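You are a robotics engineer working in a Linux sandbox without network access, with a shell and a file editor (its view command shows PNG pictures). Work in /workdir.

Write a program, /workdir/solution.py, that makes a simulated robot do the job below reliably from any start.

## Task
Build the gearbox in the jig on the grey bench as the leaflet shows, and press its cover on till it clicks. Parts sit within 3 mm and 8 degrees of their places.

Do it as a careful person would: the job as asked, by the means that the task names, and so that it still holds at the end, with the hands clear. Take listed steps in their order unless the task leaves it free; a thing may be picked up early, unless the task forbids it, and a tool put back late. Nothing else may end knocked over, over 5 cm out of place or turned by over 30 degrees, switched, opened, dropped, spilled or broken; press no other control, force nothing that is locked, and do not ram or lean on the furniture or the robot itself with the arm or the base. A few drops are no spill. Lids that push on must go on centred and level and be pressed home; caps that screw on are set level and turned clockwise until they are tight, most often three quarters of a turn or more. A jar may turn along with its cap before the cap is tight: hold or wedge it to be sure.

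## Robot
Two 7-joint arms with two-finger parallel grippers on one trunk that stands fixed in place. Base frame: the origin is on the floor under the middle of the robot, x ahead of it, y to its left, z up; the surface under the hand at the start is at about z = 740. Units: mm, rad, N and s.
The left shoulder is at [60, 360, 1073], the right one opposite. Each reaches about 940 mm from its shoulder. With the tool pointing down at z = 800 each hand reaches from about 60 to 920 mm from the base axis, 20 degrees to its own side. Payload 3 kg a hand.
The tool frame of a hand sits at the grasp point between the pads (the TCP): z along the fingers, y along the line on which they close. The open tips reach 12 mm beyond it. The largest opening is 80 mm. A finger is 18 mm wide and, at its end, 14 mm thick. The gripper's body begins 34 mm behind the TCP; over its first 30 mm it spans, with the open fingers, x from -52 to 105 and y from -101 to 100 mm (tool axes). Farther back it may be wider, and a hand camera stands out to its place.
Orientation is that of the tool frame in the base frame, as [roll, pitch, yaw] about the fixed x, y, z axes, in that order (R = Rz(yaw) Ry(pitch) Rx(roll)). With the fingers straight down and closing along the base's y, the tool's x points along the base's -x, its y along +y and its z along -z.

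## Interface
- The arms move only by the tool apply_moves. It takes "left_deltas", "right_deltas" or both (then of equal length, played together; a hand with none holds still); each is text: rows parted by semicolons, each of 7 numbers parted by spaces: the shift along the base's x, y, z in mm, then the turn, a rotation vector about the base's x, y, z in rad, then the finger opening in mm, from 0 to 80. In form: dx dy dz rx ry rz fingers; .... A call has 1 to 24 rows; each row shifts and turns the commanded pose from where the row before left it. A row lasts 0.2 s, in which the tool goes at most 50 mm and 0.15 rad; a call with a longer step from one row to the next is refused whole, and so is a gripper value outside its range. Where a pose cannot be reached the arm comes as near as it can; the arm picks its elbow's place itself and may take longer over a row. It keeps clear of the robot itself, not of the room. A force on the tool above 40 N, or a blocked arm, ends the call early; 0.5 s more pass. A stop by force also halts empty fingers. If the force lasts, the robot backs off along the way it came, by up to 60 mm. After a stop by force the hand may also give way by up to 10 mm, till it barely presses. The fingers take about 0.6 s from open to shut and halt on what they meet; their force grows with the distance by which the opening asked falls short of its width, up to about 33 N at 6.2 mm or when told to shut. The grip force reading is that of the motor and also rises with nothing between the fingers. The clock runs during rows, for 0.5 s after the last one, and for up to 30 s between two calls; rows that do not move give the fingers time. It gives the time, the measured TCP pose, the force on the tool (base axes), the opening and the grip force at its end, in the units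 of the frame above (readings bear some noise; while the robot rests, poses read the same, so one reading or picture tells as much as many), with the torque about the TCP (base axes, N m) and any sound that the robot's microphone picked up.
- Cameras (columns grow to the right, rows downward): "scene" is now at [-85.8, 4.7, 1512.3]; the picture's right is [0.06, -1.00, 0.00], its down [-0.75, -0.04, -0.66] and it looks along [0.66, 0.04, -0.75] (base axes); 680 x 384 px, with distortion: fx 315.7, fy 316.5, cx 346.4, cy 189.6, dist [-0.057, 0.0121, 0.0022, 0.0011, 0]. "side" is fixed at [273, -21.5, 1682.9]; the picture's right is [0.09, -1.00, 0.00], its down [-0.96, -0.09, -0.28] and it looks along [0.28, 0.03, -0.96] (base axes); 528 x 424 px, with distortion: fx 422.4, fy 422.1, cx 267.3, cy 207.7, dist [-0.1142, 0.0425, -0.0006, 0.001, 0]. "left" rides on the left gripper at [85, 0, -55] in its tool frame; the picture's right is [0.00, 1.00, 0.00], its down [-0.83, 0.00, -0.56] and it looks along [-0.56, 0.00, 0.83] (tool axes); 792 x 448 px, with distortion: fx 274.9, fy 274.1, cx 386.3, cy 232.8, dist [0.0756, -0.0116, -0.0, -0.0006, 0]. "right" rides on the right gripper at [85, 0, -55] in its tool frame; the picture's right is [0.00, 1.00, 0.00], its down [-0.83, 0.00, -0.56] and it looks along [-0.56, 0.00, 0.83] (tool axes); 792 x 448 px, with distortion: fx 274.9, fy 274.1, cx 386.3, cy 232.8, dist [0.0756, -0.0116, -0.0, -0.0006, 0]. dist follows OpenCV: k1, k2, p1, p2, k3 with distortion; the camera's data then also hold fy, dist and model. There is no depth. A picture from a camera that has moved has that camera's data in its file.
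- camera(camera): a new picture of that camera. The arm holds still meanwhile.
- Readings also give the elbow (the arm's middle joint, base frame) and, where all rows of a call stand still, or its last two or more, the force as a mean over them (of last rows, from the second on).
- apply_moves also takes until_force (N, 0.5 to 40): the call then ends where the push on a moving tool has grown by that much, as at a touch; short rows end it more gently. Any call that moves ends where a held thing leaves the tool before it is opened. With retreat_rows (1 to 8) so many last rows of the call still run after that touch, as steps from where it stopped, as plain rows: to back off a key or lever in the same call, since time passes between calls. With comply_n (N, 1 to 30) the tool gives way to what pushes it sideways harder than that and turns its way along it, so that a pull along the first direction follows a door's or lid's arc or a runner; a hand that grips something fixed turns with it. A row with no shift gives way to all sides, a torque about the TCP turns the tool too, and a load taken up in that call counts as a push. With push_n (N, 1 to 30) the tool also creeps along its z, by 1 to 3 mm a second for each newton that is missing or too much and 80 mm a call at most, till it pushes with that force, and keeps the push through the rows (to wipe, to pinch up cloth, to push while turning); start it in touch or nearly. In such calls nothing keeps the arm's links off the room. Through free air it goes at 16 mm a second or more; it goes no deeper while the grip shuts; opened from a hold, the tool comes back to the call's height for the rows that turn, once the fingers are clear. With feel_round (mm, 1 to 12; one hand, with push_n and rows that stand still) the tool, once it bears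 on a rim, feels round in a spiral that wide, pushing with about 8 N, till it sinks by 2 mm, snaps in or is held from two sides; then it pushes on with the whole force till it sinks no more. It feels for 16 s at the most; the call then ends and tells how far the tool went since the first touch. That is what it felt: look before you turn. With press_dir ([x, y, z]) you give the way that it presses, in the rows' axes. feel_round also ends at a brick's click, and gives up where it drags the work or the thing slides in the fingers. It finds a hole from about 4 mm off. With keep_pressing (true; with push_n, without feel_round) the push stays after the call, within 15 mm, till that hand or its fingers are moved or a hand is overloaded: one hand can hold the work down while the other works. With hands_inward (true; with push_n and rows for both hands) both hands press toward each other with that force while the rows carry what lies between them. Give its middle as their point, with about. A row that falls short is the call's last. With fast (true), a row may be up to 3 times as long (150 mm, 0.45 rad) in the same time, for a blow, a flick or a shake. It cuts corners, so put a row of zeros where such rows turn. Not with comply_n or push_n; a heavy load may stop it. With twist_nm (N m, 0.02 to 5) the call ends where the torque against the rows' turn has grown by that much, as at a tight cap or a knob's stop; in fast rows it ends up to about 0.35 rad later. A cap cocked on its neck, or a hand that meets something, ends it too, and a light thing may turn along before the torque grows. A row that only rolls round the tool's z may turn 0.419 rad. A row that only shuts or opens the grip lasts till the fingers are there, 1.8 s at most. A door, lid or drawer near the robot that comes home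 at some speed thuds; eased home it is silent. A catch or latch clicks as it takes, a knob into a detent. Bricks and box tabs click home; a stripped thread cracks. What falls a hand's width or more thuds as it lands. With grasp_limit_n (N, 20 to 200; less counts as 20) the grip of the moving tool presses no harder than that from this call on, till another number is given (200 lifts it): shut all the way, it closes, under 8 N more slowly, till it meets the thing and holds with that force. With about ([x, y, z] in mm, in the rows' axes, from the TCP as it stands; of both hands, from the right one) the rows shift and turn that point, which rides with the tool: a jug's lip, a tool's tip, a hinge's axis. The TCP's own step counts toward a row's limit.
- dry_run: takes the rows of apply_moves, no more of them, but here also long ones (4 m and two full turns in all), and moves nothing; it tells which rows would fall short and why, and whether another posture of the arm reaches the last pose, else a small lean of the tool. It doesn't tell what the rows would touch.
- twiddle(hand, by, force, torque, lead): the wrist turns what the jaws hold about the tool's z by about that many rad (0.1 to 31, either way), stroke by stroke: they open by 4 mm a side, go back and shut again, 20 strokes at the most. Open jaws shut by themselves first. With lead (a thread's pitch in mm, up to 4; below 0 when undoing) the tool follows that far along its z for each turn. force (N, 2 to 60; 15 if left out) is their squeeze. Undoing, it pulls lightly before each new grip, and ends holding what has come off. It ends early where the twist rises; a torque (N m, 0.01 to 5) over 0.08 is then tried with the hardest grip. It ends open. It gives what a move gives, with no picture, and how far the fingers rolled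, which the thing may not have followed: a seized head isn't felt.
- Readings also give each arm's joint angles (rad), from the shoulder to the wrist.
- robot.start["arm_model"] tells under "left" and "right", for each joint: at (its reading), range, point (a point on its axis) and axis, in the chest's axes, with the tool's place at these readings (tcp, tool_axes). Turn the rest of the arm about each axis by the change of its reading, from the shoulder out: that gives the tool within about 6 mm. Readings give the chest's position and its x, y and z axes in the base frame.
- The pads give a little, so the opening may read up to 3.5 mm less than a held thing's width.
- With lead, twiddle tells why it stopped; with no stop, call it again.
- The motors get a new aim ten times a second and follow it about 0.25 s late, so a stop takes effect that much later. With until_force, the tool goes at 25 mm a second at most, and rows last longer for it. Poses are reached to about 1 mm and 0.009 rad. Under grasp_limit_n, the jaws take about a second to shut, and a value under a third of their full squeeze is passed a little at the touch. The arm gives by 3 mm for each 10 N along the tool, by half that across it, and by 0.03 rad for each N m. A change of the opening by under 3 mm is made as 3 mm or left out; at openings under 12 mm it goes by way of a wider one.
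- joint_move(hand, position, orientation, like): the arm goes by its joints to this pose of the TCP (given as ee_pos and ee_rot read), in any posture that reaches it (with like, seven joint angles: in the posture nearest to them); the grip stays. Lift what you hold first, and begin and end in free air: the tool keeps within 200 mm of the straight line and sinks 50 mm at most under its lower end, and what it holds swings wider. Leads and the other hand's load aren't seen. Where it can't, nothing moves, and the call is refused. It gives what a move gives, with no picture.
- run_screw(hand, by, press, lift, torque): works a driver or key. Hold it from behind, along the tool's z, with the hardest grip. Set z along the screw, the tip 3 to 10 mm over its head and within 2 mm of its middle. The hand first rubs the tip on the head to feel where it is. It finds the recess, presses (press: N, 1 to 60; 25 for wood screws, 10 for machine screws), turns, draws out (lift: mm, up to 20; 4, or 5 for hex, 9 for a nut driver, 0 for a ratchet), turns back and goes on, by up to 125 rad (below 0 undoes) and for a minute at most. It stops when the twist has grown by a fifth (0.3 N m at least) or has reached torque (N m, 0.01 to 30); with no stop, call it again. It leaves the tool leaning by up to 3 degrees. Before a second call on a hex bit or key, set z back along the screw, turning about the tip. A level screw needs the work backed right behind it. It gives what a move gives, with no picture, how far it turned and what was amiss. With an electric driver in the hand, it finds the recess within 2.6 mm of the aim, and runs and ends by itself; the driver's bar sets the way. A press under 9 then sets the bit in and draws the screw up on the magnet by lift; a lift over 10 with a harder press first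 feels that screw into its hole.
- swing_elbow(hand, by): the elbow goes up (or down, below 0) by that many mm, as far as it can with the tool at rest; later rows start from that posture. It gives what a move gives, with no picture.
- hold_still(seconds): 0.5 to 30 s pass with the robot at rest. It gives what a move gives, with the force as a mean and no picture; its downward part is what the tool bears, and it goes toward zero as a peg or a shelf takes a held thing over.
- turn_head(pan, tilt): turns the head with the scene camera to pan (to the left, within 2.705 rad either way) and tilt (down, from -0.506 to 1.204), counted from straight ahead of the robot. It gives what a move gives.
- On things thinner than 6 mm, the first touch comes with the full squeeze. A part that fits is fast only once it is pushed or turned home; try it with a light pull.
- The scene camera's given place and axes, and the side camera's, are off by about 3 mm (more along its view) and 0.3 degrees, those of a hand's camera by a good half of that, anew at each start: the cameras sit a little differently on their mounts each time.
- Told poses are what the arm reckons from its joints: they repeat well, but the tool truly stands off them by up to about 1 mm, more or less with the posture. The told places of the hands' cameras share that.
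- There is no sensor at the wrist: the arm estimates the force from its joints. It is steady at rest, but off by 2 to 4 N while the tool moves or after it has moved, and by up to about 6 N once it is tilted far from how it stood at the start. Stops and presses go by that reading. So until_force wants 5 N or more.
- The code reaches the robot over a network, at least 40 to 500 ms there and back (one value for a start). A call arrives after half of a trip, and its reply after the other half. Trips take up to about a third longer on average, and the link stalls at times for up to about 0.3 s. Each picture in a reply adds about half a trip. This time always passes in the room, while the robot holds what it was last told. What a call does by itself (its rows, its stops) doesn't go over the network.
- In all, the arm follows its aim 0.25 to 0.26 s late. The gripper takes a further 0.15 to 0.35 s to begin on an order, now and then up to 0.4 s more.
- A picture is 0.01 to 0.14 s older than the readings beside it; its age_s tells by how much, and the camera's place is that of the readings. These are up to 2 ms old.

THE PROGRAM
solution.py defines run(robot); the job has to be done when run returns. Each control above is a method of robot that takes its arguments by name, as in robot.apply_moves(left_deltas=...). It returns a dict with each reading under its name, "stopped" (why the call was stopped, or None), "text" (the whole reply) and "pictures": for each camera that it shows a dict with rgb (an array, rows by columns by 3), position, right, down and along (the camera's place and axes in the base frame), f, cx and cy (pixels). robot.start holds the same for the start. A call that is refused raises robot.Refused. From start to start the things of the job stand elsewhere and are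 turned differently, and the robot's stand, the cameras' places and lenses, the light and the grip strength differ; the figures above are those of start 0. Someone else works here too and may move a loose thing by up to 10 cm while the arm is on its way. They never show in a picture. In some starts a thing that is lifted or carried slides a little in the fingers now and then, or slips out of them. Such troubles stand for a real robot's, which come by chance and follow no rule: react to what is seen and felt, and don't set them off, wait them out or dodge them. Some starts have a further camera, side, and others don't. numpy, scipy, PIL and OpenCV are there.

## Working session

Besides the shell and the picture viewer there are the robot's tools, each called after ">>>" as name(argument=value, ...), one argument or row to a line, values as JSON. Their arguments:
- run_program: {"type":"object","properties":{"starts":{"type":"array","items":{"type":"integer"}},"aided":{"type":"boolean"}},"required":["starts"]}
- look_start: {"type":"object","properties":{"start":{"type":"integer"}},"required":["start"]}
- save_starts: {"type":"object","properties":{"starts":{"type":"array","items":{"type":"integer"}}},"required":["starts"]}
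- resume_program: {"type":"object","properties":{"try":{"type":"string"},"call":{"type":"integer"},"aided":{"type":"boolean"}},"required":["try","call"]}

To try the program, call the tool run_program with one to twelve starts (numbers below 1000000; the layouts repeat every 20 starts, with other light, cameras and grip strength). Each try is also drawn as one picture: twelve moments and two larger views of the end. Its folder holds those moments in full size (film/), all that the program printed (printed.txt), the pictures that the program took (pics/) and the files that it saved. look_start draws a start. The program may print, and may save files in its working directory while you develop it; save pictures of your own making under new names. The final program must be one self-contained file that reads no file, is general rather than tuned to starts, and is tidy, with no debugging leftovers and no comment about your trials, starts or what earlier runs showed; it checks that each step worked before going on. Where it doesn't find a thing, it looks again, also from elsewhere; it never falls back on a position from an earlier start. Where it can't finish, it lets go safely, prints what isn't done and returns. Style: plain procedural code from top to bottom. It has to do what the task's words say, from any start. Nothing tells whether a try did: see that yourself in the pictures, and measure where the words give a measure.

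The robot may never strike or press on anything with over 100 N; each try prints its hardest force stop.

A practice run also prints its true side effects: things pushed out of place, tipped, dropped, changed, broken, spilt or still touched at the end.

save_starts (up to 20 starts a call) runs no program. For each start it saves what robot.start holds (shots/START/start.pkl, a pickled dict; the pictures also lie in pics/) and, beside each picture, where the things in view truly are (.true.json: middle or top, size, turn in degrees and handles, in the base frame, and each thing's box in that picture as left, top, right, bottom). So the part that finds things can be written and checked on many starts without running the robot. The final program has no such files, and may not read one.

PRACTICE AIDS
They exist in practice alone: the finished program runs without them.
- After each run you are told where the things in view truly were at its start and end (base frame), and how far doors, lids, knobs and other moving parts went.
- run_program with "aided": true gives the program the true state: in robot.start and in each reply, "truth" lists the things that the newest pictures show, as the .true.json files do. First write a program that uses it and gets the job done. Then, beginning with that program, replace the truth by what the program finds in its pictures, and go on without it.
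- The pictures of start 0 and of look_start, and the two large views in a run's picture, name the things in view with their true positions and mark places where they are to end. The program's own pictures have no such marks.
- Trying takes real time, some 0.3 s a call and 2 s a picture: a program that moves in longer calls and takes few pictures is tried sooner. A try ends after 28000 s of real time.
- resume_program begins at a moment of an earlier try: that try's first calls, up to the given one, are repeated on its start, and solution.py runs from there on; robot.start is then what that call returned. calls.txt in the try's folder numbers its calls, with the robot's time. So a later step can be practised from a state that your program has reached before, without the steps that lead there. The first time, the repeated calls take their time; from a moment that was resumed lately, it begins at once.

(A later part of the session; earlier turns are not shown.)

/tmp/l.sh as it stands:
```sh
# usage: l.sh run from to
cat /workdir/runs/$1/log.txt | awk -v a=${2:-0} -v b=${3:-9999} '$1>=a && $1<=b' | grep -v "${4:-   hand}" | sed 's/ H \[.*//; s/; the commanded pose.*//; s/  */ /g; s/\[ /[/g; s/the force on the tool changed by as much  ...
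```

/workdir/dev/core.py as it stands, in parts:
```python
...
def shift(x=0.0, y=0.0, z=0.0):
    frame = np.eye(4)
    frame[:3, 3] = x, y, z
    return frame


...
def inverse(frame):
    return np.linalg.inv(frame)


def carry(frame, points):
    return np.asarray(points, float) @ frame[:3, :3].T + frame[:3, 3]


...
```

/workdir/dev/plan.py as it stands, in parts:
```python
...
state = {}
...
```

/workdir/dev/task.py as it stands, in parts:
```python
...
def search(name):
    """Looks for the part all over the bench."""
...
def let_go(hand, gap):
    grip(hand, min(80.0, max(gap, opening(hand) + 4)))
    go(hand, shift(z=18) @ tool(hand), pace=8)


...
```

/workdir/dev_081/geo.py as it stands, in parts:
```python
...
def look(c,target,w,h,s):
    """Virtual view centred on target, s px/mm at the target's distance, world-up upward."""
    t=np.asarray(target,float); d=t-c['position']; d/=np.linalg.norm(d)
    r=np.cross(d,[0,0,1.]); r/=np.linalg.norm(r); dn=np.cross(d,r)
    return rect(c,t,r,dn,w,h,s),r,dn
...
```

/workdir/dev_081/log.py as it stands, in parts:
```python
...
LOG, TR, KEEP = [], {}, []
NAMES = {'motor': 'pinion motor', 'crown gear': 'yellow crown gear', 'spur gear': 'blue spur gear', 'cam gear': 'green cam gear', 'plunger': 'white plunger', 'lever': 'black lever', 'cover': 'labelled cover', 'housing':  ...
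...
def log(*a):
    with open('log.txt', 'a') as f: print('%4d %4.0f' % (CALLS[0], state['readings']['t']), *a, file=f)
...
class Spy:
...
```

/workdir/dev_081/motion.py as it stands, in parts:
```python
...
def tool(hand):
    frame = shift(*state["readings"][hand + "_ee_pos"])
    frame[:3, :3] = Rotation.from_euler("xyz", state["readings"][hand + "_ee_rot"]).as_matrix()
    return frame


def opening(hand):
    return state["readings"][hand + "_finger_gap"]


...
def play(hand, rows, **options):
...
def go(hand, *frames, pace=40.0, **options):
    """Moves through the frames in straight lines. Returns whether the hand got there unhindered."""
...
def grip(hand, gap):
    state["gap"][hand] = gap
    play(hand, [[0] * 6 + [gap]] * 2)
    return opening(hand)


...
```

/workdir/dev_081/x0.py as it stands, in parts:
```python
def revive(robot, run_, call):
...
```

View /tmp/a.png

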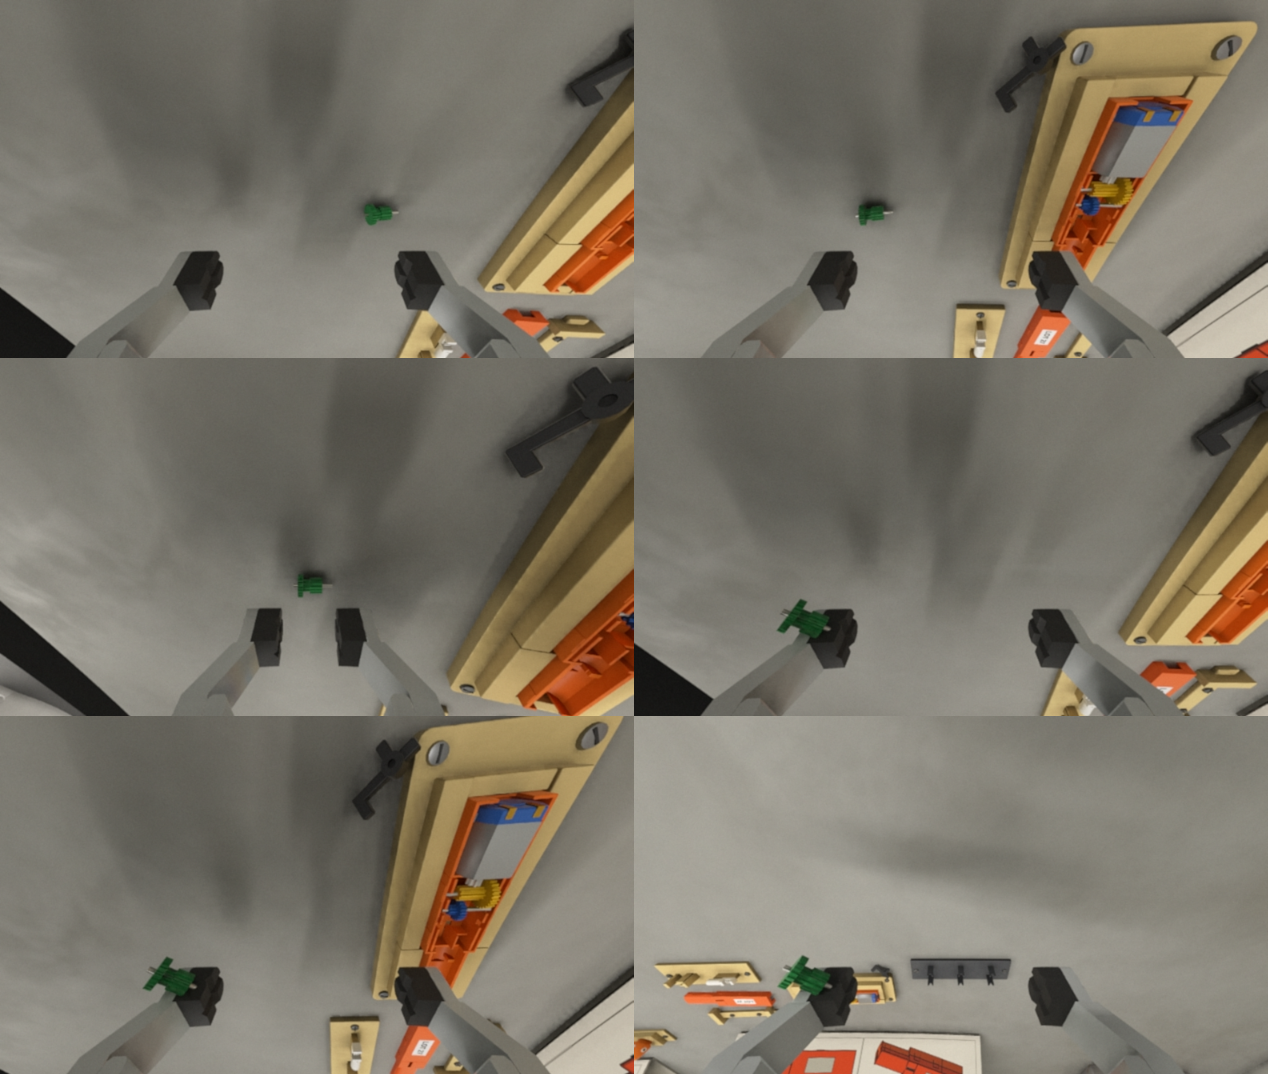

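```bash
cd /workdir; cat dev/plan.py
```

```text
# ---------------------------------------------------------------- room for the hand

# What is known of the robot and the bench; begin() tells what it holds.
state = {}

SHOULDERS = {"left": np.array([60.0, 360.0, 1073.0]), "right": np.array([60.0, -360.0, 1073.0])}

# Boxes round the gripper's body, its camera and the wrist in the tool's axes, each with the distance it is to keep.
BODY = [((-31, 31), (-70, 70), (-105, -34), 5), ((-22, 22), (-101, 101), (-105, -34), 5),
        ((-53, -28), (-18, 18), (-78, -42), 5), ((31, 110), (-22, 22), (-80, -45), 5),
        ((-50, 50), (-50, 50), (-270, -105), 8)]


@lru_cache
def hand_boxes(narrow, wide):
    """Middles, half sizes and margins of the hand's boxes, the fingers' first, as they sweep between two openings."""
    finger = [((-9.2, 9.2), (narrow / 2, wide / 2 + 14), (-6, TIP), 0),
              ((-11, 11), (narrow / 2 + 4, wide / 2 + 28), (-34, -6), 1.5)]
    boxes = [(xs, side * np.array(ys), zs, margin) for xs, ys, zs, margin in finger for side in (1, -1)] + BODY
    spans = np.array([box[:3] for box in boxes], float)
    return spans.mean(axis=2), np.ptp(spans, axis=2) / 2, np.array([box[3] for box in boxes])


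def bottoms(frame, gaps):
    """How low each of the hand's boxes reaches, with its margin."""
    middles, halves, margins = hand_boxes(*gaps)
    return carry(frame, middles)[:, 2] - halves @ np.abs(frame[2, :3]) - margins


def room(frame, gaps, pieces):
    """How many mm (5 at most) the hand has to spare at this pose, with the fingers anywhere between two openings."""
    middles, halves, margins = hand_boxes(*gaps)
    least, bottom = 5.0, bottoms(frame, gaps).min()
    for piece in [bench_from(state["edge"])] + pieces:
        if least > -3 and piece["corners"][:, 2].max() + least > bottom:
            corners, normals = (piece["corners"] - frame[:3, 3]) @ frame[:3, :3], piece["planes"][:, :3] @ frame[:3, :3]
            if np.min(gaps_along(np.eye(3), corners, middles, halves) - margins) < least:
                axes = np.vstack([np.eye(3), normals, *np.cross(np.eye(3)[:, None], normals)])
                axes = unit(axes[np.linalg.norm(axes, axis=1) > 0.01])
                least = min(least, np.min(gaps_along(axes, corners, middles, halves) - margins))
    return least


def gaps_along(axes, corners, middles, halves):
    """For each box, the widest gap between it and the corners along any of the axes."""
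    spans, centres, radii = corners @ axes.T, middles @ axes.T, halves @ np.abs(axes).T
    return (np.maximum(spans.min(axis=0) - centres, centres - spans.max(axis=0)) - radii).max(axis=1)


@lru_cache
def bench_from(edge):
    return block("", (edge, 2000), (-2000, 2000), (0, BENCH))


def bearing(hand, frame):
    return heading(frame[:3, 3] - SHOULDERS[hand])


def wrist_angle(hand, frame):
    """How far the wrist is turned from the middle of its range at this pose, in degrees."""
    return (heading(frame[:3, 1]) - 90 - bearing(hand, frame) + 45 * np.sign(SHOULDERS[hand][1]) + 180) % 360 - 180


def strain(hand, frame):
    """0 for an easy pose, 1 where the arm's reach or the wrist's range ends."""
    x, y, z = carry(inverse(frame), SHOULDERS[hand])
    stretch = np.hypot(np.hypot(x, y) - 88, z + 207)
    return max(0.0, (stretch - 640) / 70, (abs(wrist_angle(hand, frame)) - 110) / 42)


def known_things(without=None):
    """The kit, the housing's walls and the parts where they were last seen."""
    pieces = placed(KIT + WALLS, state["housing"]) if "housing" in state else []
    for name, frame in state["parts"].items():
        if name != without:
            pieces += placed(MODELS[name], frame)
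    return pieces


def obstacles(without=None):
    housing = placed(HOUSING, state["housing"]) if "housing" in state else []
    return state["leaflets"] + state["clutter"] + housing + known_things(without)


# ---------------------------------------------------------------- choosing a grip

def either_way(*angles):
    return [0] + [sign * angle for angle in angles for sign in (1, -1)]


def grips(sites, width, tips, pitches=(0,), rolls=(0,), spins=(0,), slants=(0,), skews=(0,), slides=(0,),
          aside=0, sink=0, span=0, seats=False, cost=0):
    """A family of grips on a part, as frames of the tool in the part's axes.

    The fingers close along a site's y, and tips is where their ends lie from it. Pitches and rolls lean the tool on
    the part for good. Spins about a gear's axle count only while it takes the part, and so do slants, skews and
    slides, which the pads undo as they close. The fingers come down so far aside, along x, where they would graze
    the part. Only the grips that hold the part true to its axes are used to seat it.
    """
    found = []
    for site, tip, pitch, roll, twirl, slant, skew, slide, flip in product(
            sites, tips, pitches, rolls, spins, slants, skews, slides, (0, 180)):
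        base = site @ turn("y", pitch) @ turn("x", roll)
        misfit = turn("y", twirl) @ turn("x", slant) @ turn("z", skew) @ shift(y=slide)
        tail = shift(*tip) @ shift(z=TIP) @ turn("z", flip) @ DOWN
        lean = abs(pitch) / 12 * seats + abs(roll) / 6 + abs(twirl) / 24 + (abs(slant) + abs(skew)) / 4 + abs(slide)
        found.append({"take": base @ misfit @ tail, "held": base @ tail, "aside": aside if flip else -aside,
                      "sink": sink, "seats": seats, "slant": abs(slant), "width": width,
                      "span": max(span, width + 2 * abs(slide)), "cost": cost + lean})
    return found


def axle_grips(side, bare):
    """Pinches with the fingers' corners on a bare end of the axle, which is all that a gear askew in its bay offers.

    The fingers sink a little deeper than there is sure room for, so that they rest on the rim if the axle does.
    """
    found = []
    for pitch, inward, depth in product(range(0, 70, 10), (1.5, 2.5, 4), (0.2, 0.6, 1, 1.5, 2.5)):
        along = np.maximum([np.cos(np.radians(pitch)), np.sin(np.radians(pitch))], 0.01)
        covered = np.min((inward, depth + 0.5) / along)
        if covered > 1.4 and along @ (inward, depth) < bare - 0.2:
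            found += grips([shift(y=10 * side) @ turn("z", 90 * side)], 1.5, [(9.2 - inward, 0, -depth)], [pitch],
                           skews=either_way(12, 24), sink=0.5, cost=30 - 2 * covered - 6 * min(depth, 1.5))
    return found


def gear_grips(wheel, diameter, bare):
    """Grips that only serve to move a gear: across its wheel, and on its axle."""
    across = [shift(y=wheel) @ ENDWISE]
    ends = [turn("x", side) @ shift(z=10) @ turn("z", twirl) for side in (90, -90) for twirl in range(0, 180, 30)]
    return (grips(across, diameter, [(0, 0, -2)], ANY_PITCH, cost=2)
            + grips(across, diameter, [(x, 0, -0.7) for x in either_way(6)], ANY_PITCH, cost=8)
            + grips(ends, 1.5, [(x, 0, -2) for x in either_way(6.5)], cost=14)
            + axle_grips(-1, bare[0]) + axle_grips(1, bare[1])
            + grips(across, diameter, [(0, 0, -2)], ANY_PITCH[::2], skews=either_way(8, 16, 24),
                    slides=either_way(1.5, 3, 4.5), cost=16))


ENDWISE = turn("z", 90)
SPINS = either_way(12, 24)
ANY_PITCH = range(-180, 180, 6)
END_TIPS = [(0, 0, -2), (6, 0, -1.5), (-6, 0, -1.5)]
LEVER_DIAGONALS = [shift(18.6, 0, 7.9) @ turn("y", -25) @ turn("z", skew) @ shift(-14.3) @ ENDWISE
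                   for skew in either_way(3, 6)]
MOTOR_SITES = [shift(-2), shift(3), shift(-7)]
GRIPS = {
    "motor": grips([shift(-2)], 20, [(0, 0, -2)], either_way(6), seats=True)
    + grips(MOTOR_SITES, 20, [(0, 0, -2), (0, 0, -0.7)], either_way(6, 12), seats=True, cost=2)
    + grips(MOTOR_SITES, 20, [(0, 0, -2), (0, 0, -0.7)], either_way(12, 24), either_way(12, 20))
    + grips(MOTOR_SITES, 20, [(0, 0, -2), (0, 0, -0.7)], ANY_PITCH, cost=3)
    + grips([shift(-2)], 19, [(0, 0, 1.5), (0, 0, 3.5)], either_way(12, 24), either_way(6, 12, 20), cost=12)
    + grips([shift(0.5) @ ENDWISE], 31, [(0, 0, -3.5), (6, 0, -2), (-6, 0, -2)], range(-180, 180, 12), cost=8)
    + grips([shift(0.5) @ ENDWISE], 31, [(0, 0, -3.5)], either_way(12, 24), cost=6),
    "crown gear": grips([shift(y=5.1)], 2.2, [(2, 0, 4)], spins=SPINS, seats=True)
    + grips([shift(y=5.1)], 2.2, [(2, 0, 4.8)], spins=SPINS, seats=True, cost=6)
    + grips([shift(y=5.1)], 2.2, [(2, 0, 4)], spins=SPINS, slants=(7, -7), seats=True, cost=22)
    + gear_grips(5.1, 13.8, (4.7, 3.8)),
    "spur gear": grips([shift(y=-3.55)], 2.3, [(4.5, 0, 2.7)], spins=SPINS, slants=either_way(7, 14), seats=True)
    + gear_grips(-3.55, 9.8, (2.5, 12.4)),
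    "cam gear": grips([shift(y=-1.5)], 12.2, [(2, 0, 1.45)], spins=SPINS, slants=either_way(7), span=18.5, seats=True)
    + gear_grips(-6.35, 11.7, (2.4, 5.4)),
    "plunger": grips([shift(2)], 7.5, [(0, 0, -0.5)], either_way(6, 12, 24), slants=either_way(10), seats=True)
    + grips([ENDWISE], 30, END_TIPS + [(x, 0, -0.3) for x in either_way(3, 6)], ANY_PITCH, cost=2),
    "lever": grips([shift(2)], 6.4, [(0, 0, 0)], either_way(6, 12, 24), slants=either_way(10), seats=True)
    + grips([shift(5) @ ENDWISE], 27.1, END_TIPS, ANY_PITCH, cost=2)
    + sum((grips(LEVER_DIAGONALS, 28.6, [(side * (9.2 - depth), 0, -depth) for side in (1, -1)], range(-150, 151, 3),
                 cost=26 - 14 * depth) for depth in (0.3, 0.8, 1.3)), [])
    + grips([shift(-2, 0, -2.9) @ turn("x", side) for side in (90, -90)], 13, [(0, 0, -2), (5, 0, -2), (-5, 0, -2)],
            either_way(6, 12, 24), cost=2),
    "cover": grips([shift(-3, 0, 1.5), shift(-20, 0, 1.5)], 24, [(0, 0, 0), (0, 0, 2)], either_way(6),
                   slants=either_way(6, 12), seats=True)
    + grips([shift(-18.85, 7.7, 5) @ ENDWISE], 72.1, [(11.4, 0, -3.5)], range(-45, 1, 9), aside=3, cost=4)
    + grips([shift(-18.85, -7.7, 5) @ ENDWISE], 72.1, [(-11.4, 0, -3.5)], range(0, 46, 9), aside=-3, cost=4),
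}
# How far above its seat each part is let go at the least and at the most, in mm.
DROPS = {"motor": (6.2, 6.2), "crown gear": (4, 6.5), "spur gear": (4, 6.5), "cam gear": (4, 6.5), "plunger": (6, 9.5),
         "lever": (3, 7), "cover": (4.8, 6.3)}


def tightness(spare):
    """The cost of having only so many mm to spare."""
    return 2 * max(0.0, 2 - spare) + 6 * max(0.0, 1 - spare) if spare > 0.1 else np.inf


def way_to_take(frame, hold, pieces):
    """The cost of coming to this pose with the fingers well open or only just, and their openings shut and open."""
    ways = []
    for play in (3.5, 6):
        gaps = hold["width"], hold["span"] + play
        spare = room(frame, gaps, pieces)
        if spare < 0.1:
            return min(ways + [(np.inf, gaps)])
        ways.append((6 - play + tightness(min(spare, room(frame @ shift(z=-12), gaps, pieces))), gaps))
    return min(ways)


def hand_cost(hand, frame):
    """The cost of the arm's strain at this pose, and of the failures that it has had there."""
    load = strain(hand, frame)
    doubt = sum(cost for other, pose, cost in state["doubts"]
                if other == hand and np.all(np.abs(frame - pose)[:3] < [0.15, 0.15, 0.15, 8]))
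    return 10 * load ** 2 + doubt if load < 1 else np.inf


def free_spots(name):
    """Two places with room all round for the part and the fingers: one near the jig, one by the bench's front edge."""
    size, pieces, spots = np.ptp(corners_of(MODELS[name]), axis=0).max(), obstacles(name), []
    for xs in (np.arange(state["edge"] + 130, 620, 10), [state["edge"] + 65]):
        grid = np.stack(np.meshgrid(xs, np.arange(-250, 251, 10), [BENCH + 2]), -1).reshape(-1, 3)
        clear = np.minimum(distances(grid, pieces), size / 2 + 70)
        spots.append(grid[np.argmax(clear - 0.05 * np.linalg.norm(grid - state["housing"][:3, 3], axis=1)), :2])
    return spots


TIPPY = ("motor", "plunger", "lever")
HALFWAY = 50


@lru_cache
def rests(name):
    """The poses in which the part may be let go over the bench, each with its cost.

    A part that lies upside down is turned over by way of a costly halfway pose.
    """
    rolls = either_way(4, 8, 16, 24)
    ways = [(roll, 0, abs(roll) / 2) for roll in rolls]
    if name == "lever":
        ways = [(roll, 25, abs(roll) / 2) for roll in either_way(3, 6)]
    if name in ("lever", "plunger"):
        ways += [(side + roll, 0, HALFWAY + abs(roll) / 2) for side in (90, -90) for roll in rolls]
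    if name == "motor":
        ways += [(0, -lean, lean / 2) for lean in (12, 24, 36)]
        ways += [(0, -90 - lean, HALFWAY + abs(lean) / 2) for lean in either_way(5, 10, 15)]
    frames = [(turn("y", pitch) @ turn("x", roll), cost) for roll, pitch, cost in ways]
    return [(shift(z=BENCH + 0.5 - lowest(MODELS[name], frame)) @ frame, cost) for frame, cost in frames]


def way_to_lay(name, hand, hold, spots, budget):
    """The cost of the best pose of the tool from which the part comes to lie free and well turned, and that pose.

    At the spot by the bench's edge only the fingers are over the bench, so the hand can lean further.
    """
    pieces, best = obstacles(name), (budget, None)
    seat_yaw = heading((state["housing"] @ SEATS[name])[:3, 0])
    for (spot, boxes, extra), (rest, cost) in product(zip(spots, (None, 4), (0, 8)), rests(name)):
        fall = max(0.0, BENCH + 0.9 - bottoms(rest @ hold["held"], hold["gaps"])[:boxes].min())
        for yaw in either_way(30, 60, 90, 120, 150) + [180]:
            total = cost + extra + fall + abs(yaw) / 45
            if fall > (4.5 if name in TIPPY and cost < HALFWAY else 12) or total >= best[0]:
                break
            frame = shift(*spot, fall) @ turn("z", seat_yaw + yaw) @ rest @ hold["held"]
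            total += hand_cost(hand, frame)
            wrist_clear = frame[2, 2] < -0.64 or carry(frame, (0, 0, -120))[0] < state["edge"]
            if total < best[0] and wrist_clear and room(frame, hold["gaps"], pieces) > 0.4:
                best = total, frame
    return best


def sideways_aim(name):
    """How far beside its seat a part is let go: the cam gear passes close by the spur gear, the cover by the lever."""
    if name == "cam gear" and "spur gear" in state["parts"]:
        spur_off = difference(state["housing"] @ SEATS["spur gear"], state["parts"]["spur gear"])[1]
        return np.clip(spur_off - 0.3, -0.6, 0)
    return {"spur gear": 0.15, "cover": 0.4}.get(name, 0.0)


def way_to_seat(name, hand, hold):
    """The cost of the lowest pose of the tool from which the part can drop into its seat, and that pose."""
    pieces, (least, most) = obstacles(name), DROPS[name]
    for drop in np.arange(least, most + 0.1, 0.5):
        frame = state["housing"] @ shift(0, sideways_aim(name), drop) @ SEATS[name] @ hold["held"]
        if hand_cost(hand, frame) < np.inf and room(frame, hold["gaps"], pieces) > 0.9:
            return hand_cost(hand, frame) + drop - least, frame
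    return np.inf, None


def surroundings(name):
    """The obstacles round the part. A gear in the rack tells best where the rack's posts are."""
    errors = state["parts"][name][:3, 3] - carry(state["housing"], RACK_SLOTS)
    error = errors[np.argmin(np.linalg.norm(errors, axis=1))]
    return placed(obstacles(name), shift(*error * (np.linalg.norm(error) < 3)))


def choose(name, preferred, inside):
    """The best plan for bringing the part to its seat, or else to a free spot from which that can be done.

    Inside the housing a part has no room to turn as the pads close. A cover that lies on it is to come off.
    """
    frame, pieces, spots = state["parts"][name], surroundings(name), free_spots(name)
    holds = sorted((hold for hold in GRIPS[name] if hold["slant"] <= 10 or not inside), key=lambda hold: hold["cost"])
    best = {"cost": np.inf}
    for seats, hold in product((False,) if inside and name == "cover" else (True, False), holds):
        take = frame @ hold["take"]
        cost = hold["cost"] + (0 if seats else 15) + 4 * (1 + take[2, 2])
        if cost >= best["cost"] or take[2, 2] > -0.6 or (seats and not hold["seats"]):
            continue
        extra, gaps = way_to_take(take, hold, pieces)
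        cost, hold = cost + extra, dict(hold, gaps=gaps)
        for hand in SHOULDERS:
            so_far = cost + hand_cost(hand, take) + (hand != preferred)
            if so_far < best["cost"]:
                rest, put = (way_to_seat(name, hand, hold) if seats
                             else way_to_lay(name, hand, hold, spots, best["cost"] - so_far))
                if put is not None and so_far + rest < best["cost"]:
                    best = dict(hold, cost=so_far + rest, hand=hand, take=take, put=put, seats=seats)
    return best if best["cost"] < np.inf else None


def choose_nudge(name):
    """The hand, and the start and end of the stroke of its shut fingers, that best move the part into the open.

    The fingers push from behind, or drag the part by its top where there is no room behind it.
    """
    points, pieces, best = carry(state["parts"][name], corners_of(MODELS[name])), obstacles(name), (np.inf, None)
    top, behind_jig = points[:, 2].max(), points[:, 0].mean() - state["housing"][0, 3]
    for course, depth in product(range(0, 360, 15), (1.3, 2, 3.5, 5.5)):
        way = turn("z", course)[:3, 0]
        clear = [np.min(distances(points + far * way, pieces)) for far in (3, 10, 25)]
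        caught = points[points[:, 2] > top - depth]
        leads = (0, 6, 8.5) if depth < 2 else (np.min((caught - caught.mean(axis=0)) @ way) - 11.5,)
        for hand, flip, aside, lead, lean in product(SHOULDERS, (0, 180), (0, 9, -9), leads, (0, 25, 45)):
            edge = lead + 9.2 - depth * np.tan(np.radians(lean))
            start, end = (shift(*caught.mean(axis=0)[:2], top - depth) @ turn("z", course) @ shift(edge + far, aside)
                          @ turn("y", lean) @ shift(-9.2, 0, TIP) @ turn("z", flip) @ DOWN for far in (0, 28))
            cost = (hand_cost(hand, start) - min(clear[-1], 20) / 2 - 2 * depth + (abs(aside) + max(lead, 0) + lean) / 5
                    + max(0.0, behind_jig / 2 + 12 * way[0]) + 30 * (min(clear) < -1.5))
            if cost < best[0] and min(room(pose, (0, 0), pieces) for pose in (start, (start + end) / 2, end)) > 0.6:
                best = cost, (hand, start, end)
    return best[1]


DRAG_GAP = 16


def choose_drag():
    """The hand, and the start and end of the stroke with which a finger's edge drags the plunger toward its seat.

    The other finger stays beyond the housing's end.
    """
    seat, pieces = state["housing"] @ SEATS["plunger"], state["leaflets"] + state["clutter"] + known_things("plunger")
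    x, y, _ = np.clip(carry(inverse(seat) @ state["parts"]["plunger"], (-7, 0, 0)) + (7, 0, 0), -3.8, 3.8)
    side, best = np.sign(y), (np.inf, None)
    for hand, flip, lean in product(SHOULDERS, (0, 180), (-30, -45, 45, 55)):
        start, end = (seat @ shift(along - 14 - DRAG_GAP / 2, across, 3.4) @ turn("z", -90 * side) @ turn("y", lean)
                      @ shift(-9.2 * np.sign(lean), 0, TIP) @ turn("z", flip) @ DOWN
                      for along, across in ((x / 2, y + 2 * side), (-x / 2, side)))
        cost = hand_cost(hand, start) + (hand != state["hand"]) + abs(lean) / 5
        if cost < best[0] and room(shift(z=1) @ start, (DRAG_GAP, DRAG_GAP), pieces) > 0:
            best = cost, (hand, start, end)
    return best[1]
```

```bash
cd /workdir; sed -n 1,175p dev/core.py; cat dev/x0.py dev/x.py; cat build.sh final.sh
```

```text
"""Builds the gearbox in its jig and presses the cover on.

The parts are found by laying the outlines of simple models on the pictures of the hands' cameras. Each part is
gripped in a way for which there is room, laid down and gripped anew if that grip can't seat it, let go just above its
seat and looked at again. Lengths are in mm, and a frame is a 4 x 4 pose in the base frame unless another is named.
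"""

from contextlib import suppress
from functools import lru_cache
from itertools import product, takewhile

import cv2
import numpy as np
from scipy import ndimage
from scipy.spatial import ConvexHull
from scipy.spatial.transform import Rotation


# ---------------------------------------------------------------- frames

def shift(x=0.0, y=0.0, z=0.0):
    frame = np.eye(4)
    frame[:3, 3] = x, y, z
    return frame


def spin(vector):
    frame = np.eye(4)
    frame[:3, :3] = Rotation.from_rotvec(vector).as_matrix()
    return frame


@lru_cache(maxsize=2000)
def turn(axis, degrees):
    return spin(np.radians(degrees) * np.eye(3)["xyz".index(axis)])


def inverse(frame):
    return np.linalg.inv(frame)


def carry(frame, points):
    return np.asarray(points, float) @ frame[:3, :3].T + frame[:3, 3]


def nudged(frame, step):
    """The frame shifted by step[:3] (mm) and turned by step[3:] (rad) in its own axes."""
    return frame @ shift(*step[:3]) @ spin(step[3:])


def difference(frame, other):
    """The step that nudges frame to other."""
    between = inverse(frame) @ other
    return np.r_[between[:3, 3], Rotation.from_matrix(between[:3, :3]).as_rotvec()]


def unit(vectors):
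    return vectors / np.maximum(np.linalg.norm(vectors, axis=-1, keepdims=True), 1e-9)


def heading(vector):
    return np.degrees(np.arctan2(vector[1], vector[0]))


# ---------------------------------------------------------------- shapes

def solid(colour, corners):
    """A convex piece of a model. Pieces without a colour only hide what is behind them."""
    hull = ConvexHull(corners)
    planes = np.unique(hull.equations.round(6), axis=0)
    return {"colour": colour, "corners": corners[np.sort(hull.vertices)], "planes": planes}


def block(colour, xs, ys, zs):
    return solid(colour, np.array([[x, y, z] for x in xs for y in ys for z in zs], float))


def rod(colour, axis, ends, radius, flat=99.0, sides=20):
    angles = (np.arange(sides) + 0.5) * 2 * np.pi / sides
    corners = np.array([[end, radius * np.cos(a), np.clip(radius * np.sin(a), -flat, flat)]
                        for end in ends for a in angles])
    return solid(colour, corners if axis == "x" else corners[:, [1, 0, 2]])


def gear(colour, *wheels):
    return [rod(colour, "y", ends, radius) for ends, radius in wheels] + [rod("steel", "y", (-10, 10), 0.75, sides=8)]


def placed(model, frame):
    """The model's pieces, moved by frame."""
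    back = inverse(frame)
    return [{"colour": piece["colour"], "corners": carry(frame, piece["corners"]), "planes": piece["planes"] @ back}
            for piece in model]


def corners_of(model):
    return np.vstack([piece["corners"] for piece in model])


def lowest(model, frame):
    return carry(frame, corners_of(model))[:, 2].min()


def distances(points, pieces):
    """How far each point lies outside the nearest of the pieces; below 0 it is inside."""
    return np.min([(points @ piece["planes"][:, :3].T + piece["planes"][:, 3]).max(axis=-1)
                   for piece in pieces], axis=0)


def both_sides(colour, xs, ys, zs):
    return [block(colour, xs, side * np.array(ys), zs) for side in (1, -1)]


MODELS = {
    "motor": [rod("blue", "x", (-14.9, -10.7), 10, 7.5, 32), rod("steel", "x", (-10.7, 9.7), 10, 7.5, 32),
              rod("steel", "x", (12, 16), 2.6, sides=12)],
    "crown gear": gear("yellow", ((4.0, 6.2), 6.9), ((-5.3, 4.0), 3.2)),
    "spur gear": gear("blue", ((-4.7, -2.4), 4.9), ((-7.5, -4.7), 2.4)),
    "cam gear": gear("green", ((-7.6, -5.1), 5.85), ((-5.1, -1.5), 3.1), ((-1.5, 4.6), 4.0)),
    "plunger": [rod("white", "x", (-15, 0), 3.95), block("white", (0, 3.9), (-3.6, 3.6), (-3.7, 3.5)),
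                block("white", (3.9, 12), (-3.45, 3.45), (-3.7, -1)),
                block("white", (12, 14.8), (-3.45, 3.45), (-3.7, 2.7))],
    "lever": [rod("black", "y", (-3.2, 3.2), 3.65), block("black", (-8.5, 18.6), (-1.75, 1.75), (-1.75, 1.75)),
              block("black", (14.3, 18.6), (-1.75, 1.75), (0, 7.9)),
              block("black", (-1.8, 1.8), (-1.75, 1.75), (-9.4, 0))],
    "cover": [block("orange", (-54.9, 17.2), (-12, 12), (0, 8.5)),
              solid("orange", np.array([[x, side * y, z] for x in (10, 54.9) for side in (1, -1)
                                        for y, z in ((9.4, 0), (9.4, 4.6), (7, 8.3), (3.5, 9.4))]))],
}

# The housing's frame lies in the middle of its rim: x toward the narrow end, z up. The seats and the kit count from it.
SEATS = {"motor": shift(-37.6, 0, -3.2), "crown gear": shift(-17.5, 0, -2.2), "spur gear": shift(-9, 0, -2.2),
         "cam gear": shift(-0.5, 0, -2.2), "plunger": shift(36, 0, -6) @ turn("z", 180),
         "lever": shift(12.6, 5.2, -3), "cover": shift()}
HOUSING = [block("orange", (-54.8, 17.3), (-11.8, 11.8), (-12, 0)), block("orange", (0, 54.8), (-9.2, 9.2), (-12, 0))]
WALLS = (both_sides("orange", (-54.8, 17.4), (10.8, 12), (-12, 0))
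         + both_sides("orange", (-26, 17), (8.5, 9.5), (-12, 0))
         + both_sides("orange", (17.4, 54.8), (8.1, 9.4), (-12, 0))
         + [block("orange", *sides) for sides in (
             ((-54.8, 17.3), (-12, 12), (-12, -11)), ((0, 54.8), (-9.4, 9.4), (-12, -11)),
             ((-54.8, -53.6), (-12, 12), (-12, 0)), ((53.6, 54.8), (-9.4, 9.4), (-12, 0)))])
JIG = ([block("tan", (-77, 77), (-30, 30), (-20, -12))]
       + both_sides("tan", (-63, 18), (12.5, 21), (-12, -4)) + both_sides("tan", (18, 63), (10, 21), (-12, -4))
       + [block("tan", end * np.array((55.5, 63)), (-21, 21), (-12, -4)) for end in (1, -1)]
       + [block("", end * np.array((52, 56)), (-5.5, 5.5), (-12, 0.2)) for end in (1, -1)])
RACK_SLOTS = np.array([(x, -40, 0) for x in (-217, -175, -133)])
GEAR_RACK = [block("black", (-245, -105), (-60, -20), (-20, -17))] + [
    block("black", (x - 4, x + 4), (y - 0.6, y + 0.6), (-17, 1.8)) for x in RACK_SLOTS[:, 0] for y in (-49, -31)]
HOLDERS = [block("tan", *sides) for sides in (
    ((110, 220), (-60, -20), (-20, -17)), ((128, 152), (-43, -37), (-17, -6.7)), ((178, 189), (-45, -35), (-17, 0)),
    ((195, 201), (-44, -36), (-17, 0)), ((115, 215), (53, 67), (-20, -17)), ((121, 129), (43, 77), (-20, -10)),
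    ((201, 209), (43, 77), (-20, -10)))]
KIT = JIG + GEAR_RACK + HOLDERS

# A leaflet's frame lies in the middle of its foot, with x pointing behind it.
LEAFLET = [solid("paper", np.array([[x, y, z] for y in (-210, 210) for x, z in ((0, 5), (131, 264), (193, 5))], float))]
BENCH = 740.0
RIM = BENCH + 20


# ---------------------------------------------------------------- cameras

DOWN = turn("y", 180)
TIP = 12.0
MOUNT = shift(85, 0, -55) @ turn("y", -34.2) @ turn("z", 90)

# Straight edges of a finger's black pad as its hand's camera sees them; y counts from the pad's face.
PAD_EDGES = [((8.9, 8.0, 9.33), (8.9, 2.0, 9.33)), ((-7.22, 0.06, 10.85), (-8.78, 0.33, 9.31)),
             ((-8.76, -0.09, 1.85), (-8.85, 0.04, -4.15)), ((-8.76, 1.25, -5.53), (-8.23, 6.75, -5.95)),
             ((-5.87, 7.92, -6.05), (4.62, 7.89, -6.11)), ((8.87, 9.34, -2.83), (8.75, 9.36, 7.26))]


def project(view, points):
    local = carry(view["from_world"], points)
    depth = np.maximum(local[..., 2], 1.0)
def revive(robot, run_, call):
    K = []
    with open(f'/workdir/runs/{run_}/keep.pkl', 'rb') as f:
        while True:
            try: K.append(pickle.load(f))
            except EOFError: break
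    k = [k for k in K if k['call'] <= call][-1]
    state.clear()
    state.update(robot=robot, readings=robot.hold_still(seconds=0.5), mount={}, parts=k['parts'], leaflets=[], housing=k['housing'], jig=k['housing'],
                 edge=k['housing'][0, 3] - 365, clutter=[], mistaken=[], doubts=[], measured_by=None, hand="left", sounds="", random=np.random.default_rng(0))
    state["aim"] = {hand: tool(hand) for hand in SHOULDERS}
    state['gap'] = {hand: 80.0 for hand in SHOULDERS}
    for j in K:
        if j['tag'] == 'hand':
            m = inverse(j['tool']) @ j['views'][0]['camera']
            L = [l for l in open(f'/workdir/runs/{run_}/log.txt') if ' plan ' in l and int(l.split()[0]) <= j['call']][-1]
            state['mount']['left' if ' left ' in L else 'right'] = m
    return k
def trial():
    n = int(open('/tmp/trial.txt').read()); open('/tmp/trial.txt', 'w').write(str(n + 1)); return n
def both_mounts():
    for hand, side in (("left", 1), ("right", -1)):
        if hand not in state['mount']:
            use(hand); travel(hand, upright(400, side * 420, 850)); calibrate(hand); park(hand)
def run(robot):
    k = revive(Spy(robot), '070_start107', 512)
    state['parts'][k['name']] = k['frame']; TR.update(k['truth'])
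    both_mounts(); state['hand'] = 'right'
    global seated
    s = seated
    seated = lambda name, leniency=1: s(name, 0.6)
    log(bring('plunger', seated), bring('lever', s))
cd /workdir; cat dev/core.py dev/find.py dev/plan.py dev/motion.py dev/task.py dev/log.py $@ > solution.py; python -c "import solution"
cd /workdir; cat dev/core.py dev/find.py dev/plan.py dev/motion.py dev/task.py | grep -v '^ *note[_a-z]*(' > solution.py; python -c "import solution"
```

```bash
cd /workdir; cat > /tmp/c.py <<'E'
import glob,re,sys
rows=[]
for f in sorted(glob.glob('/workdir/runs/0[6-9]*/log.txt')):
    L=open(f).read().split('\n')
    for i,l in enumerate(L):
        if 'plan cam gear' in l and '(12.2' in l:
            nxt=L[i+1:i+6]
            if not nxt or 'hand' not in nxt[0]: continue
            res='ok'
            for m in nxt[1:3]:
                if '.. take' in m: res='NONE'+str(nxt.index(m))
            t=re.search(r'T\[(.*?)\] y(\S+) t(\d+)',nxt[0])
            tk=re.search(r'take \[(.*?)\] y\S+ p(\S+) r(\S+)',l)
            z=float(tk.group(1).split()[2])
            if z>765: continue
            rows.append((f.split('/')[-2],l.split()[0],res,t and t.group(1),t and int(t.group(3)),z,tk.group(2),tk.group(3)))
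print(len(rows), sum(r[2]!='ok' for r in rows))
for r in rows:
    if r[2]!='ok': print(r)
import collections
print(collections.Counter((r[4],r[2]=='ok') for r in rows).most_common())
import numpy as np
print('ok z', np.round(np.percentile([r[5] for r in rows if r[2]=='ok'],[0,10,50,90,100]),1))
print('ok Tz', np.round(np.percentile([float(r[3].split()[2]) for r in rows if r[2]=='ok' and r[3]],[0,10,50,90,100]),1))
print(collections.Counter((r[4],abs(int(r[7]))) for r in rows if r[2]=='ok').most_common())
E
python3 /tmp/c.py; sh /tmp/l.sh 089_start147 245 300 xxx | cut -c1-200
```

```text
88 12
('063_start84', '384', 'NONE1', '0.2 0.6 0.4', 15, 757.9, '0', '-10')
('063_start87', '286', 'NONE1', ' 61.2 -51.1  -0.2', 16, 758.5, '0', '-11')
('076_start108', '238', 'NONE1', '-0.   0.8  0.2', 15, 758.2, '0', '-11')
('076_start112', '264', 'NONE1', '  2.3 -85.4   0.8', 121, 757.6, '0', '-10')
('076_start115', '220', 'NONE1', '0.2 0.2 0.5', 15, 758.0, '0', '-11')
('076_start119', '434', 'NONE1', '-0.2 -1.5  0.7', 16, 757.8, '0', '10')
('088_start136', '266', 'NONE1', '49.6 84.3  0.4', 169, 758.2, '0', '9')
('088_start136', '323', 'NONE2', '-0.   0.3  0. ', 169, 758.5, '0', '10')
('088_start137', '370', 'NONE1', '0.2 0.5 0.3', 21, 758.2, '0', '-9')
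('088_start141', '278', 'NONE1', '-0.2  0.5  0.7', 15, 757.8, '0', '-10')
('089_start145', '216', 'NONE1', '1.  0.5 0.5', 17, 758.0, '0', '-10')
('089_start147', '241', 'NONE1', '0.4 0.4 0.8', 15, 757.9, '0', '-3')
[((15, True), 39), ((18, True), 15), ((15, False), 5), ((162, True), 3), ((22, True), 3), ((16, False), 2), ((158, True), 2), ((24, True), 2), ((17, True), 2), ((163, True), 2), ((169, False), 2), ((16, True), 1), ((132, True), 1), ((160, True), 1), ((121, False), 1), ((121, True), 1), ((20, True), 1), ((25, True), 1), ((105, True), 1), ((21, False), 1), ((17, False), 1), ((46, True), 1)]
ok z [756.9 757.7 758.1 758.7 762.7]
ok Tz [-0.9 -0.4  0.4  0.7  1.8]
[((15, 10), 26), ((18, 9), 8), ((15, 4), 6), ((15, 9), 4), ((18, 10), 4), ((162, 9), 3), ((22, 10), 3), ((15, 11), 3), ((158, 9), 2), ((18, 11), 2), ((16, 2), 1), ((132, 11), 1), ((160, 9), 1), ((24, 10), 1), ((17, 10), 1), ((163, 9), 1), ((121, 10), 1), ((20, 9), 1), ((25, 10), 1), ((105, 2), 1), ((24, 11), 1), ((18, 3), 1), ((17, 9), 1), ((163, 10), 1), ((46, 9), 1)]
 259 329 .. take ['cam gear'] None
 269 337 look cam gear left ['0.77', '0.72'] at [499.1 -121.1 744. ]  T[0.9 0.1 -0. ] y-93 t18
 272 347 plan cam gear right seat c2.3 (12.2, 24.5) take [499.8 -123.1 757.5] y89 p0 r9 put [612.8 -121.5 775. ] y89 p0 r0 drop 4.0
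 286 362 look cam gear right ['0.87'] at [499.9 -120.3 744.1]  T[0.1 -0.7 -0.1] y-93 t18
 288 362 plan cam gear right seat c1.2 (12.2, 24.5) take [500.6 -122.4 757.6] y89 p0 r9 put [613.5 -121.2 775.4] y90 p0 r0 drop 4.0
 291 366 hand [0.2 0.2 -0.8] [-0.1 0. 0.1] 0.77 gap 25.0 T[0.1 -0.7 -0.1] y-93 t18 
 300 375 hand [0.2 0.4 -0.5] [-0. 0. 0.] 0.31 gap 11.5 T[0.2 -0.6 0.9] y-93 t18 
```

```bash
cd /workdir; cat > dev/x.py <<'E'
def run(robot):
    k = revive(Spy(robot), '089_start145', 224)
    hand = 'left'; state['gap'][hand] = 24.5
    def snap(tag):
        v = look(hand); t = TR.get(NAMES['cam gear'])
        log(tag, 'gap', opening(hand), state['readings'][hand + '_finger_force'], 'tool', tool(hand)[:3, 3], t and (carry(inverse(tool(hand)), t['centre']), t['yaw'], t['tilt']))
    snap('start')
    for g in (18, 14, 9.2):
        grip(hand, g); snap('g%s' % g)
    let_go(hand, 24.5); snap('free')
E
sh build.sh dev/x0.py dev/x.py
```

```text
(no output)
```

>>> resume_program(
  try="089_start145",
  call=224,
  aided=true,
)

```text
start 145: the program ran to its end; ended at 360 s after 11 calls; force stops 0; side effects: none; picture: runs/090_start145/film.png
truly, at the start (base frame, mm): pinion motor middle [494.0, 156.0, 748.0], turned 74.0 degrees; yellow crown gear middle [521.0, -63.0, 745.0], turned -56.0 degrees; blue spur gear middle [575.0, 197.0, 760.0], turned -90.0 degrees; green cam gear middle [575.0, 113.0, 760.0], turned -90.0 degrees; white plunger middle [575.0, -160.0, 757.0], turned 90.0 degrees; black lever middle [575.0, 44.0, 746.0], turned -133.0 degrees; labelled cover middle [631.0, -186.0, 744.0], turned -94.0 degrees; pond disc middle [600.0, -405.0, 754.0], turned -90.0 degrees; orange fish middle [730.0, -360.0,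 759.0], turned -140.0 degrees; orange fish middle [730.0, -404.0, 759.0], turned -90.0 degrees; orange fish middle [730.0, -448.0, 759.0], turned -40.0 degrees; purple fish middle [730.0, -492.0, 759.0], turned -115.0 degrees; gearbox leaflet middle [839.0, -17.0, 873.0], turned -94.0 degrees; open housing middle [615.0, -20.0, 754.0], turned -90.0 degrees; purple fish middle [730.0, -536.0, 759.0], turned -65.0 degrees; purple fish middle [730.0, -580.0, 759.0], turned -15.0 degrees
truly, at the end (base frame, mm): pinion motor middle [615.0, 17.0, 757.0], turned -91.0 degrees; yellow crown gear middle [615.0, -2.0, 758.0], turned -91.0 degrees; blue spur gear middle [616.0, -10.0, 758.0], turned -91.0 degrees; green cam gear middle [505.0, -29.0, 744.0], turned -89.0 degrees; white plunger middle [575.0, -160.0, 757.0], turned 90.0 degrees; black lever middle [575.0, 44.0, 746.0], turned -133.0 degrees; labelled cover middle [631.0, -186.0, 744.0], turned -94.0 degrees; open housing middle [615.0, -20.0, 754.0], turned -90.0 degrees; gearbox leaflet middle [839.0, -17.0, 873.0], turned -94.0 degrees; game tub middle [615.0, -620.0, 755.0], turned -90.0 degrees; game motor middle [566.0, -781.0, 748.0], turned -4.0 degrees; pond disc middle [600.0, -405.0, 754.0], turned -90.0 degrees; orange fish middle [730.0, -360.0, 759.0], turned -140.0 degrees; orange fish middle [730.0, -404.0, 759.0], turned -90.0 degrees; purple fish middle [730.0, -580.0, 759.0], turned -15.0 degrees; purple fish middle [730.0, -536.0, 759.0], turned -65.0 degrees
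```

```bash
cd /workdir; cat runs/090_start145/log.txt; ls runs/090_start145/pics; python3 -c "
import cv2,numpy as np,glob
fs=sorted(glob.glob('runs/090_start145/pics/*_left.png'))[-5:]
ims=[cv2.resize(cv2.imread(f)[250:390,320:460],None,fx=2.2,fy=2.2,interpolation=cv2.INTER_CUBIC) for f in fs]
cv2.imwrite('/tmp/a.png',np.hstack(ims))"
```

```text
   2  350 start gap 24.5 0.0 tool [504.7 -31.8 757.9] (array([ 3.9,  2.8, 13.6]), -89.0, 18)
   4  352 g18 gap 18.4 0.0 tool [504.7 -31.9 757.9] (array([ 2.9,  1.8, 13.8]), -89.0, 18)
   6  354 g14 gap 14.5 0.1 tool [504.7 -31.9 757.9] (array([ 2.9,  1.8, 13.8]), -89.0, 18)
   8  356 g9.2 gap 11.6 12.0 tool [504.7 -31.9 757.9] (array([ 3. ,  2.6, 12.6]), -89.0, 18)
  11  360 free gap 24.7 0.1 tool [504.3 -31.3 775.8] (array([ 2.5,  6.6, 31.1]), -89.0, 18)
260_left.json
260_left.png
262_left.json
262_left.png
264_left.json
264_left.png
267_left.json
267_left.png
270_left.json
270_left.png
```

View /tmp/a.png

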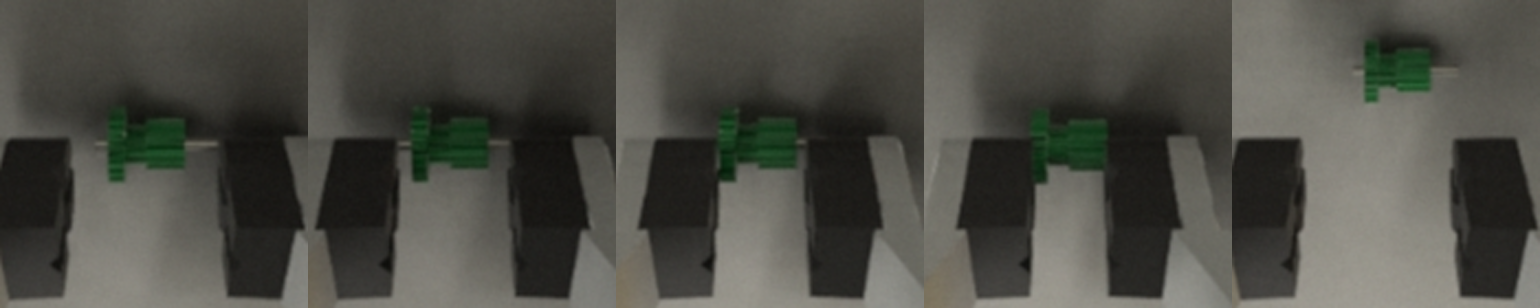

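```bash
cd /workdir; cat > dev/x.py <<'E'
def run(robot):
    k = revive(Spy(robot), '089_start145', 224)
    hand = 'left'; state['gap'][hand] = 24.5
    def snap(tag):
        v = look(hand); t = TR.get(NAMES['cam gear'])
        log(tag, 'gap', opening(hand), state['readings'][hand + '_finger_force'], 'tool', tool(hand)[:3, 3], t and (carry(inverse(tool(hand)), t['centre']), t['yaw'], t['tilt']))
    snap('start')
    grip(hand, 24.5); snap('open')
    go(hand, shift(z=18) @ tool(hand), pace=8); snap('free')
    grip(hand, 80); snap('wide')
    for size in (10, 20, 40):
        play(hand, [[0,0,size,0,0,0,80],[0,0,-size,0,0,0,80]] * 4); snap('shake %d' % size)
E
sh build.sh dev/x0.py dev/x.py
```

```text
(no output)
```

>>> resume_program(
  try="089_start145",
  call=225,
  aided=true,
)

```text
start 145: the program ran to its end; ended at 368 s after 14 calls; force stops 0; side effects: gb cam is still touched; picture: runs/091_start145/film.png
truly, at the start (base frame, mm): pinion motor middle [494.0, 156.0, 748.0], turned 74.0 degrees; yellow crown gear middle [521.0, -63.0, 745.0], turned -56.0 degrees; blue spur gear middle [575.0, 197.0, 760.0], turned -90.0 degrees; green cam gear middle [575.0, 113.0, 760.0], turned -90.0 degrees; white plunger middle [575.0, -160.0, 757.0], turned 90.0 degrees; black lever middle [575.0, 44.0, 746.0], turned -133.0 degrees; labelled cover middle [631.0, -186.0, 744.0], turned -94.0 degrees; pond disc middle [600.0, -405.0, 754.0], turned -90.0 degrees; orange fish middle [730.0, -360.0, 759.0], turned -140.0 degrees; orange fish middle [730.0, -404.0, 759.0], turned -90.0 degrees; orange fish middle [730.0, -448.0, 759.0], turned -40.0 degrees; purple fish middle [730.0, -492.0, 759.0], turned -115.0 degrees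; gearbox leaflet middle [839.0, -17.0, 873.0], turned -94.0 degrees; open housing middle [615.0, -20.0, 754.0], turned -90.0 degrees; purple fish middle [730.0, -536.0, 759.0], turned -65.0 degrees; purple fish middle [730.0, -580.0, 759.0], turned -15.0 degrees
truly, at the end (base frame, mm): yellow crown gear middle [615.0, -2.0, 758.0], turned -91.0 degrees; blue spur gear middle [616.0, -10.0, 758.0], turned -91.0 degrees; green cam gear middle [457.0, -16.0, 785.0], turned -136.0 degrees; white plunger middle [575.0, -160.0, 757.0], turned 90.0 degrees; black lever middle [575.0, 44.0, 746.0], turned -133.0 degrees; labelled cover middle [631.0, -186.0, 744.0], turned -94.0 degrees; open housing middle [615.0, -20.0, 754.0], turned -90.0 degrees; gearbox leaflet middle [839.0, -17.0, 873.0], turned -94.0 degrees; game tub middle [615.0, -620.0, 755.0], turned -90.0 degrees; game motor middle [566.0, -781.0, 748.0], turned -4.0 degrees; pond disc middle [600.0, -405.0, 754.0], turned -90.0 degrees; orange fish middle [730.0, -360.0, 759.0], turned -140.0 degrees; orange fish middle [730.0, -404.0, 759.0], turned -90.0 degrees; purple fish middle [730.0, -580.0, 759.0], turned -15.0 degrees; purple fish middle [730.0, -536.0, 759.0], turned -65.0 degrees
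```

```bash
cd /workdir; cat runs/091_start145/log.txt; python3 -c "
import cv2,numpy as np,glob
fs=sorted(glob.glob('runs/091_start145/pics/*_left.png'))[-7:-4]
ims=[cv2.resize(cv2.imread(f)[230:400,280:480],None,fx=2.4,fy=2.4,interpolation=cv2.INTER_CUBIC) for f in fs]
cv2.imwrite('/tmp/a.png',np.hstack(ims))"
```

```text
   2  352 start gap 8.8 0.1 tool [504.7 -31.8 757.9] (array([ 12.3, -14.3,   0.6]), -124.0, 10)
   4  354 open gap 24.8 0.0 tool [504.7 -31.8 757.9] (array([ 13. , -21.6,  -0.1]), -129.0, 9)
   6  356 free gap 24.8 0.1 tool [504.6 -31.3 775.8] (array([ 12.5, -21.5,  -0.2]), -130.0, 9)
   8  359 wide gap 79.9 0.0 tool [504.7 -31.7 775.7] (array([ 12.9, -49.1,  -0.1]), -134.0, 10)
  10  361 shake 10 gap 79.9 0.0 tool [504.7 -31.6 776.2] (array([ 13.8, -49. ,   0.4]), -134.0, 10)
  12  364 shake 20 gap 79.9 0.1 tool [505.2 -32.1 776.5] (array([ 13.3, -49.5,   0.8]), -135.0, 12)
  14  367 shake 40 gap 79.9 0.1 tool [504.8 -31.7 775.6] (array([ 13.9, -49.3,  -0.1]), -136.0, 12)
```

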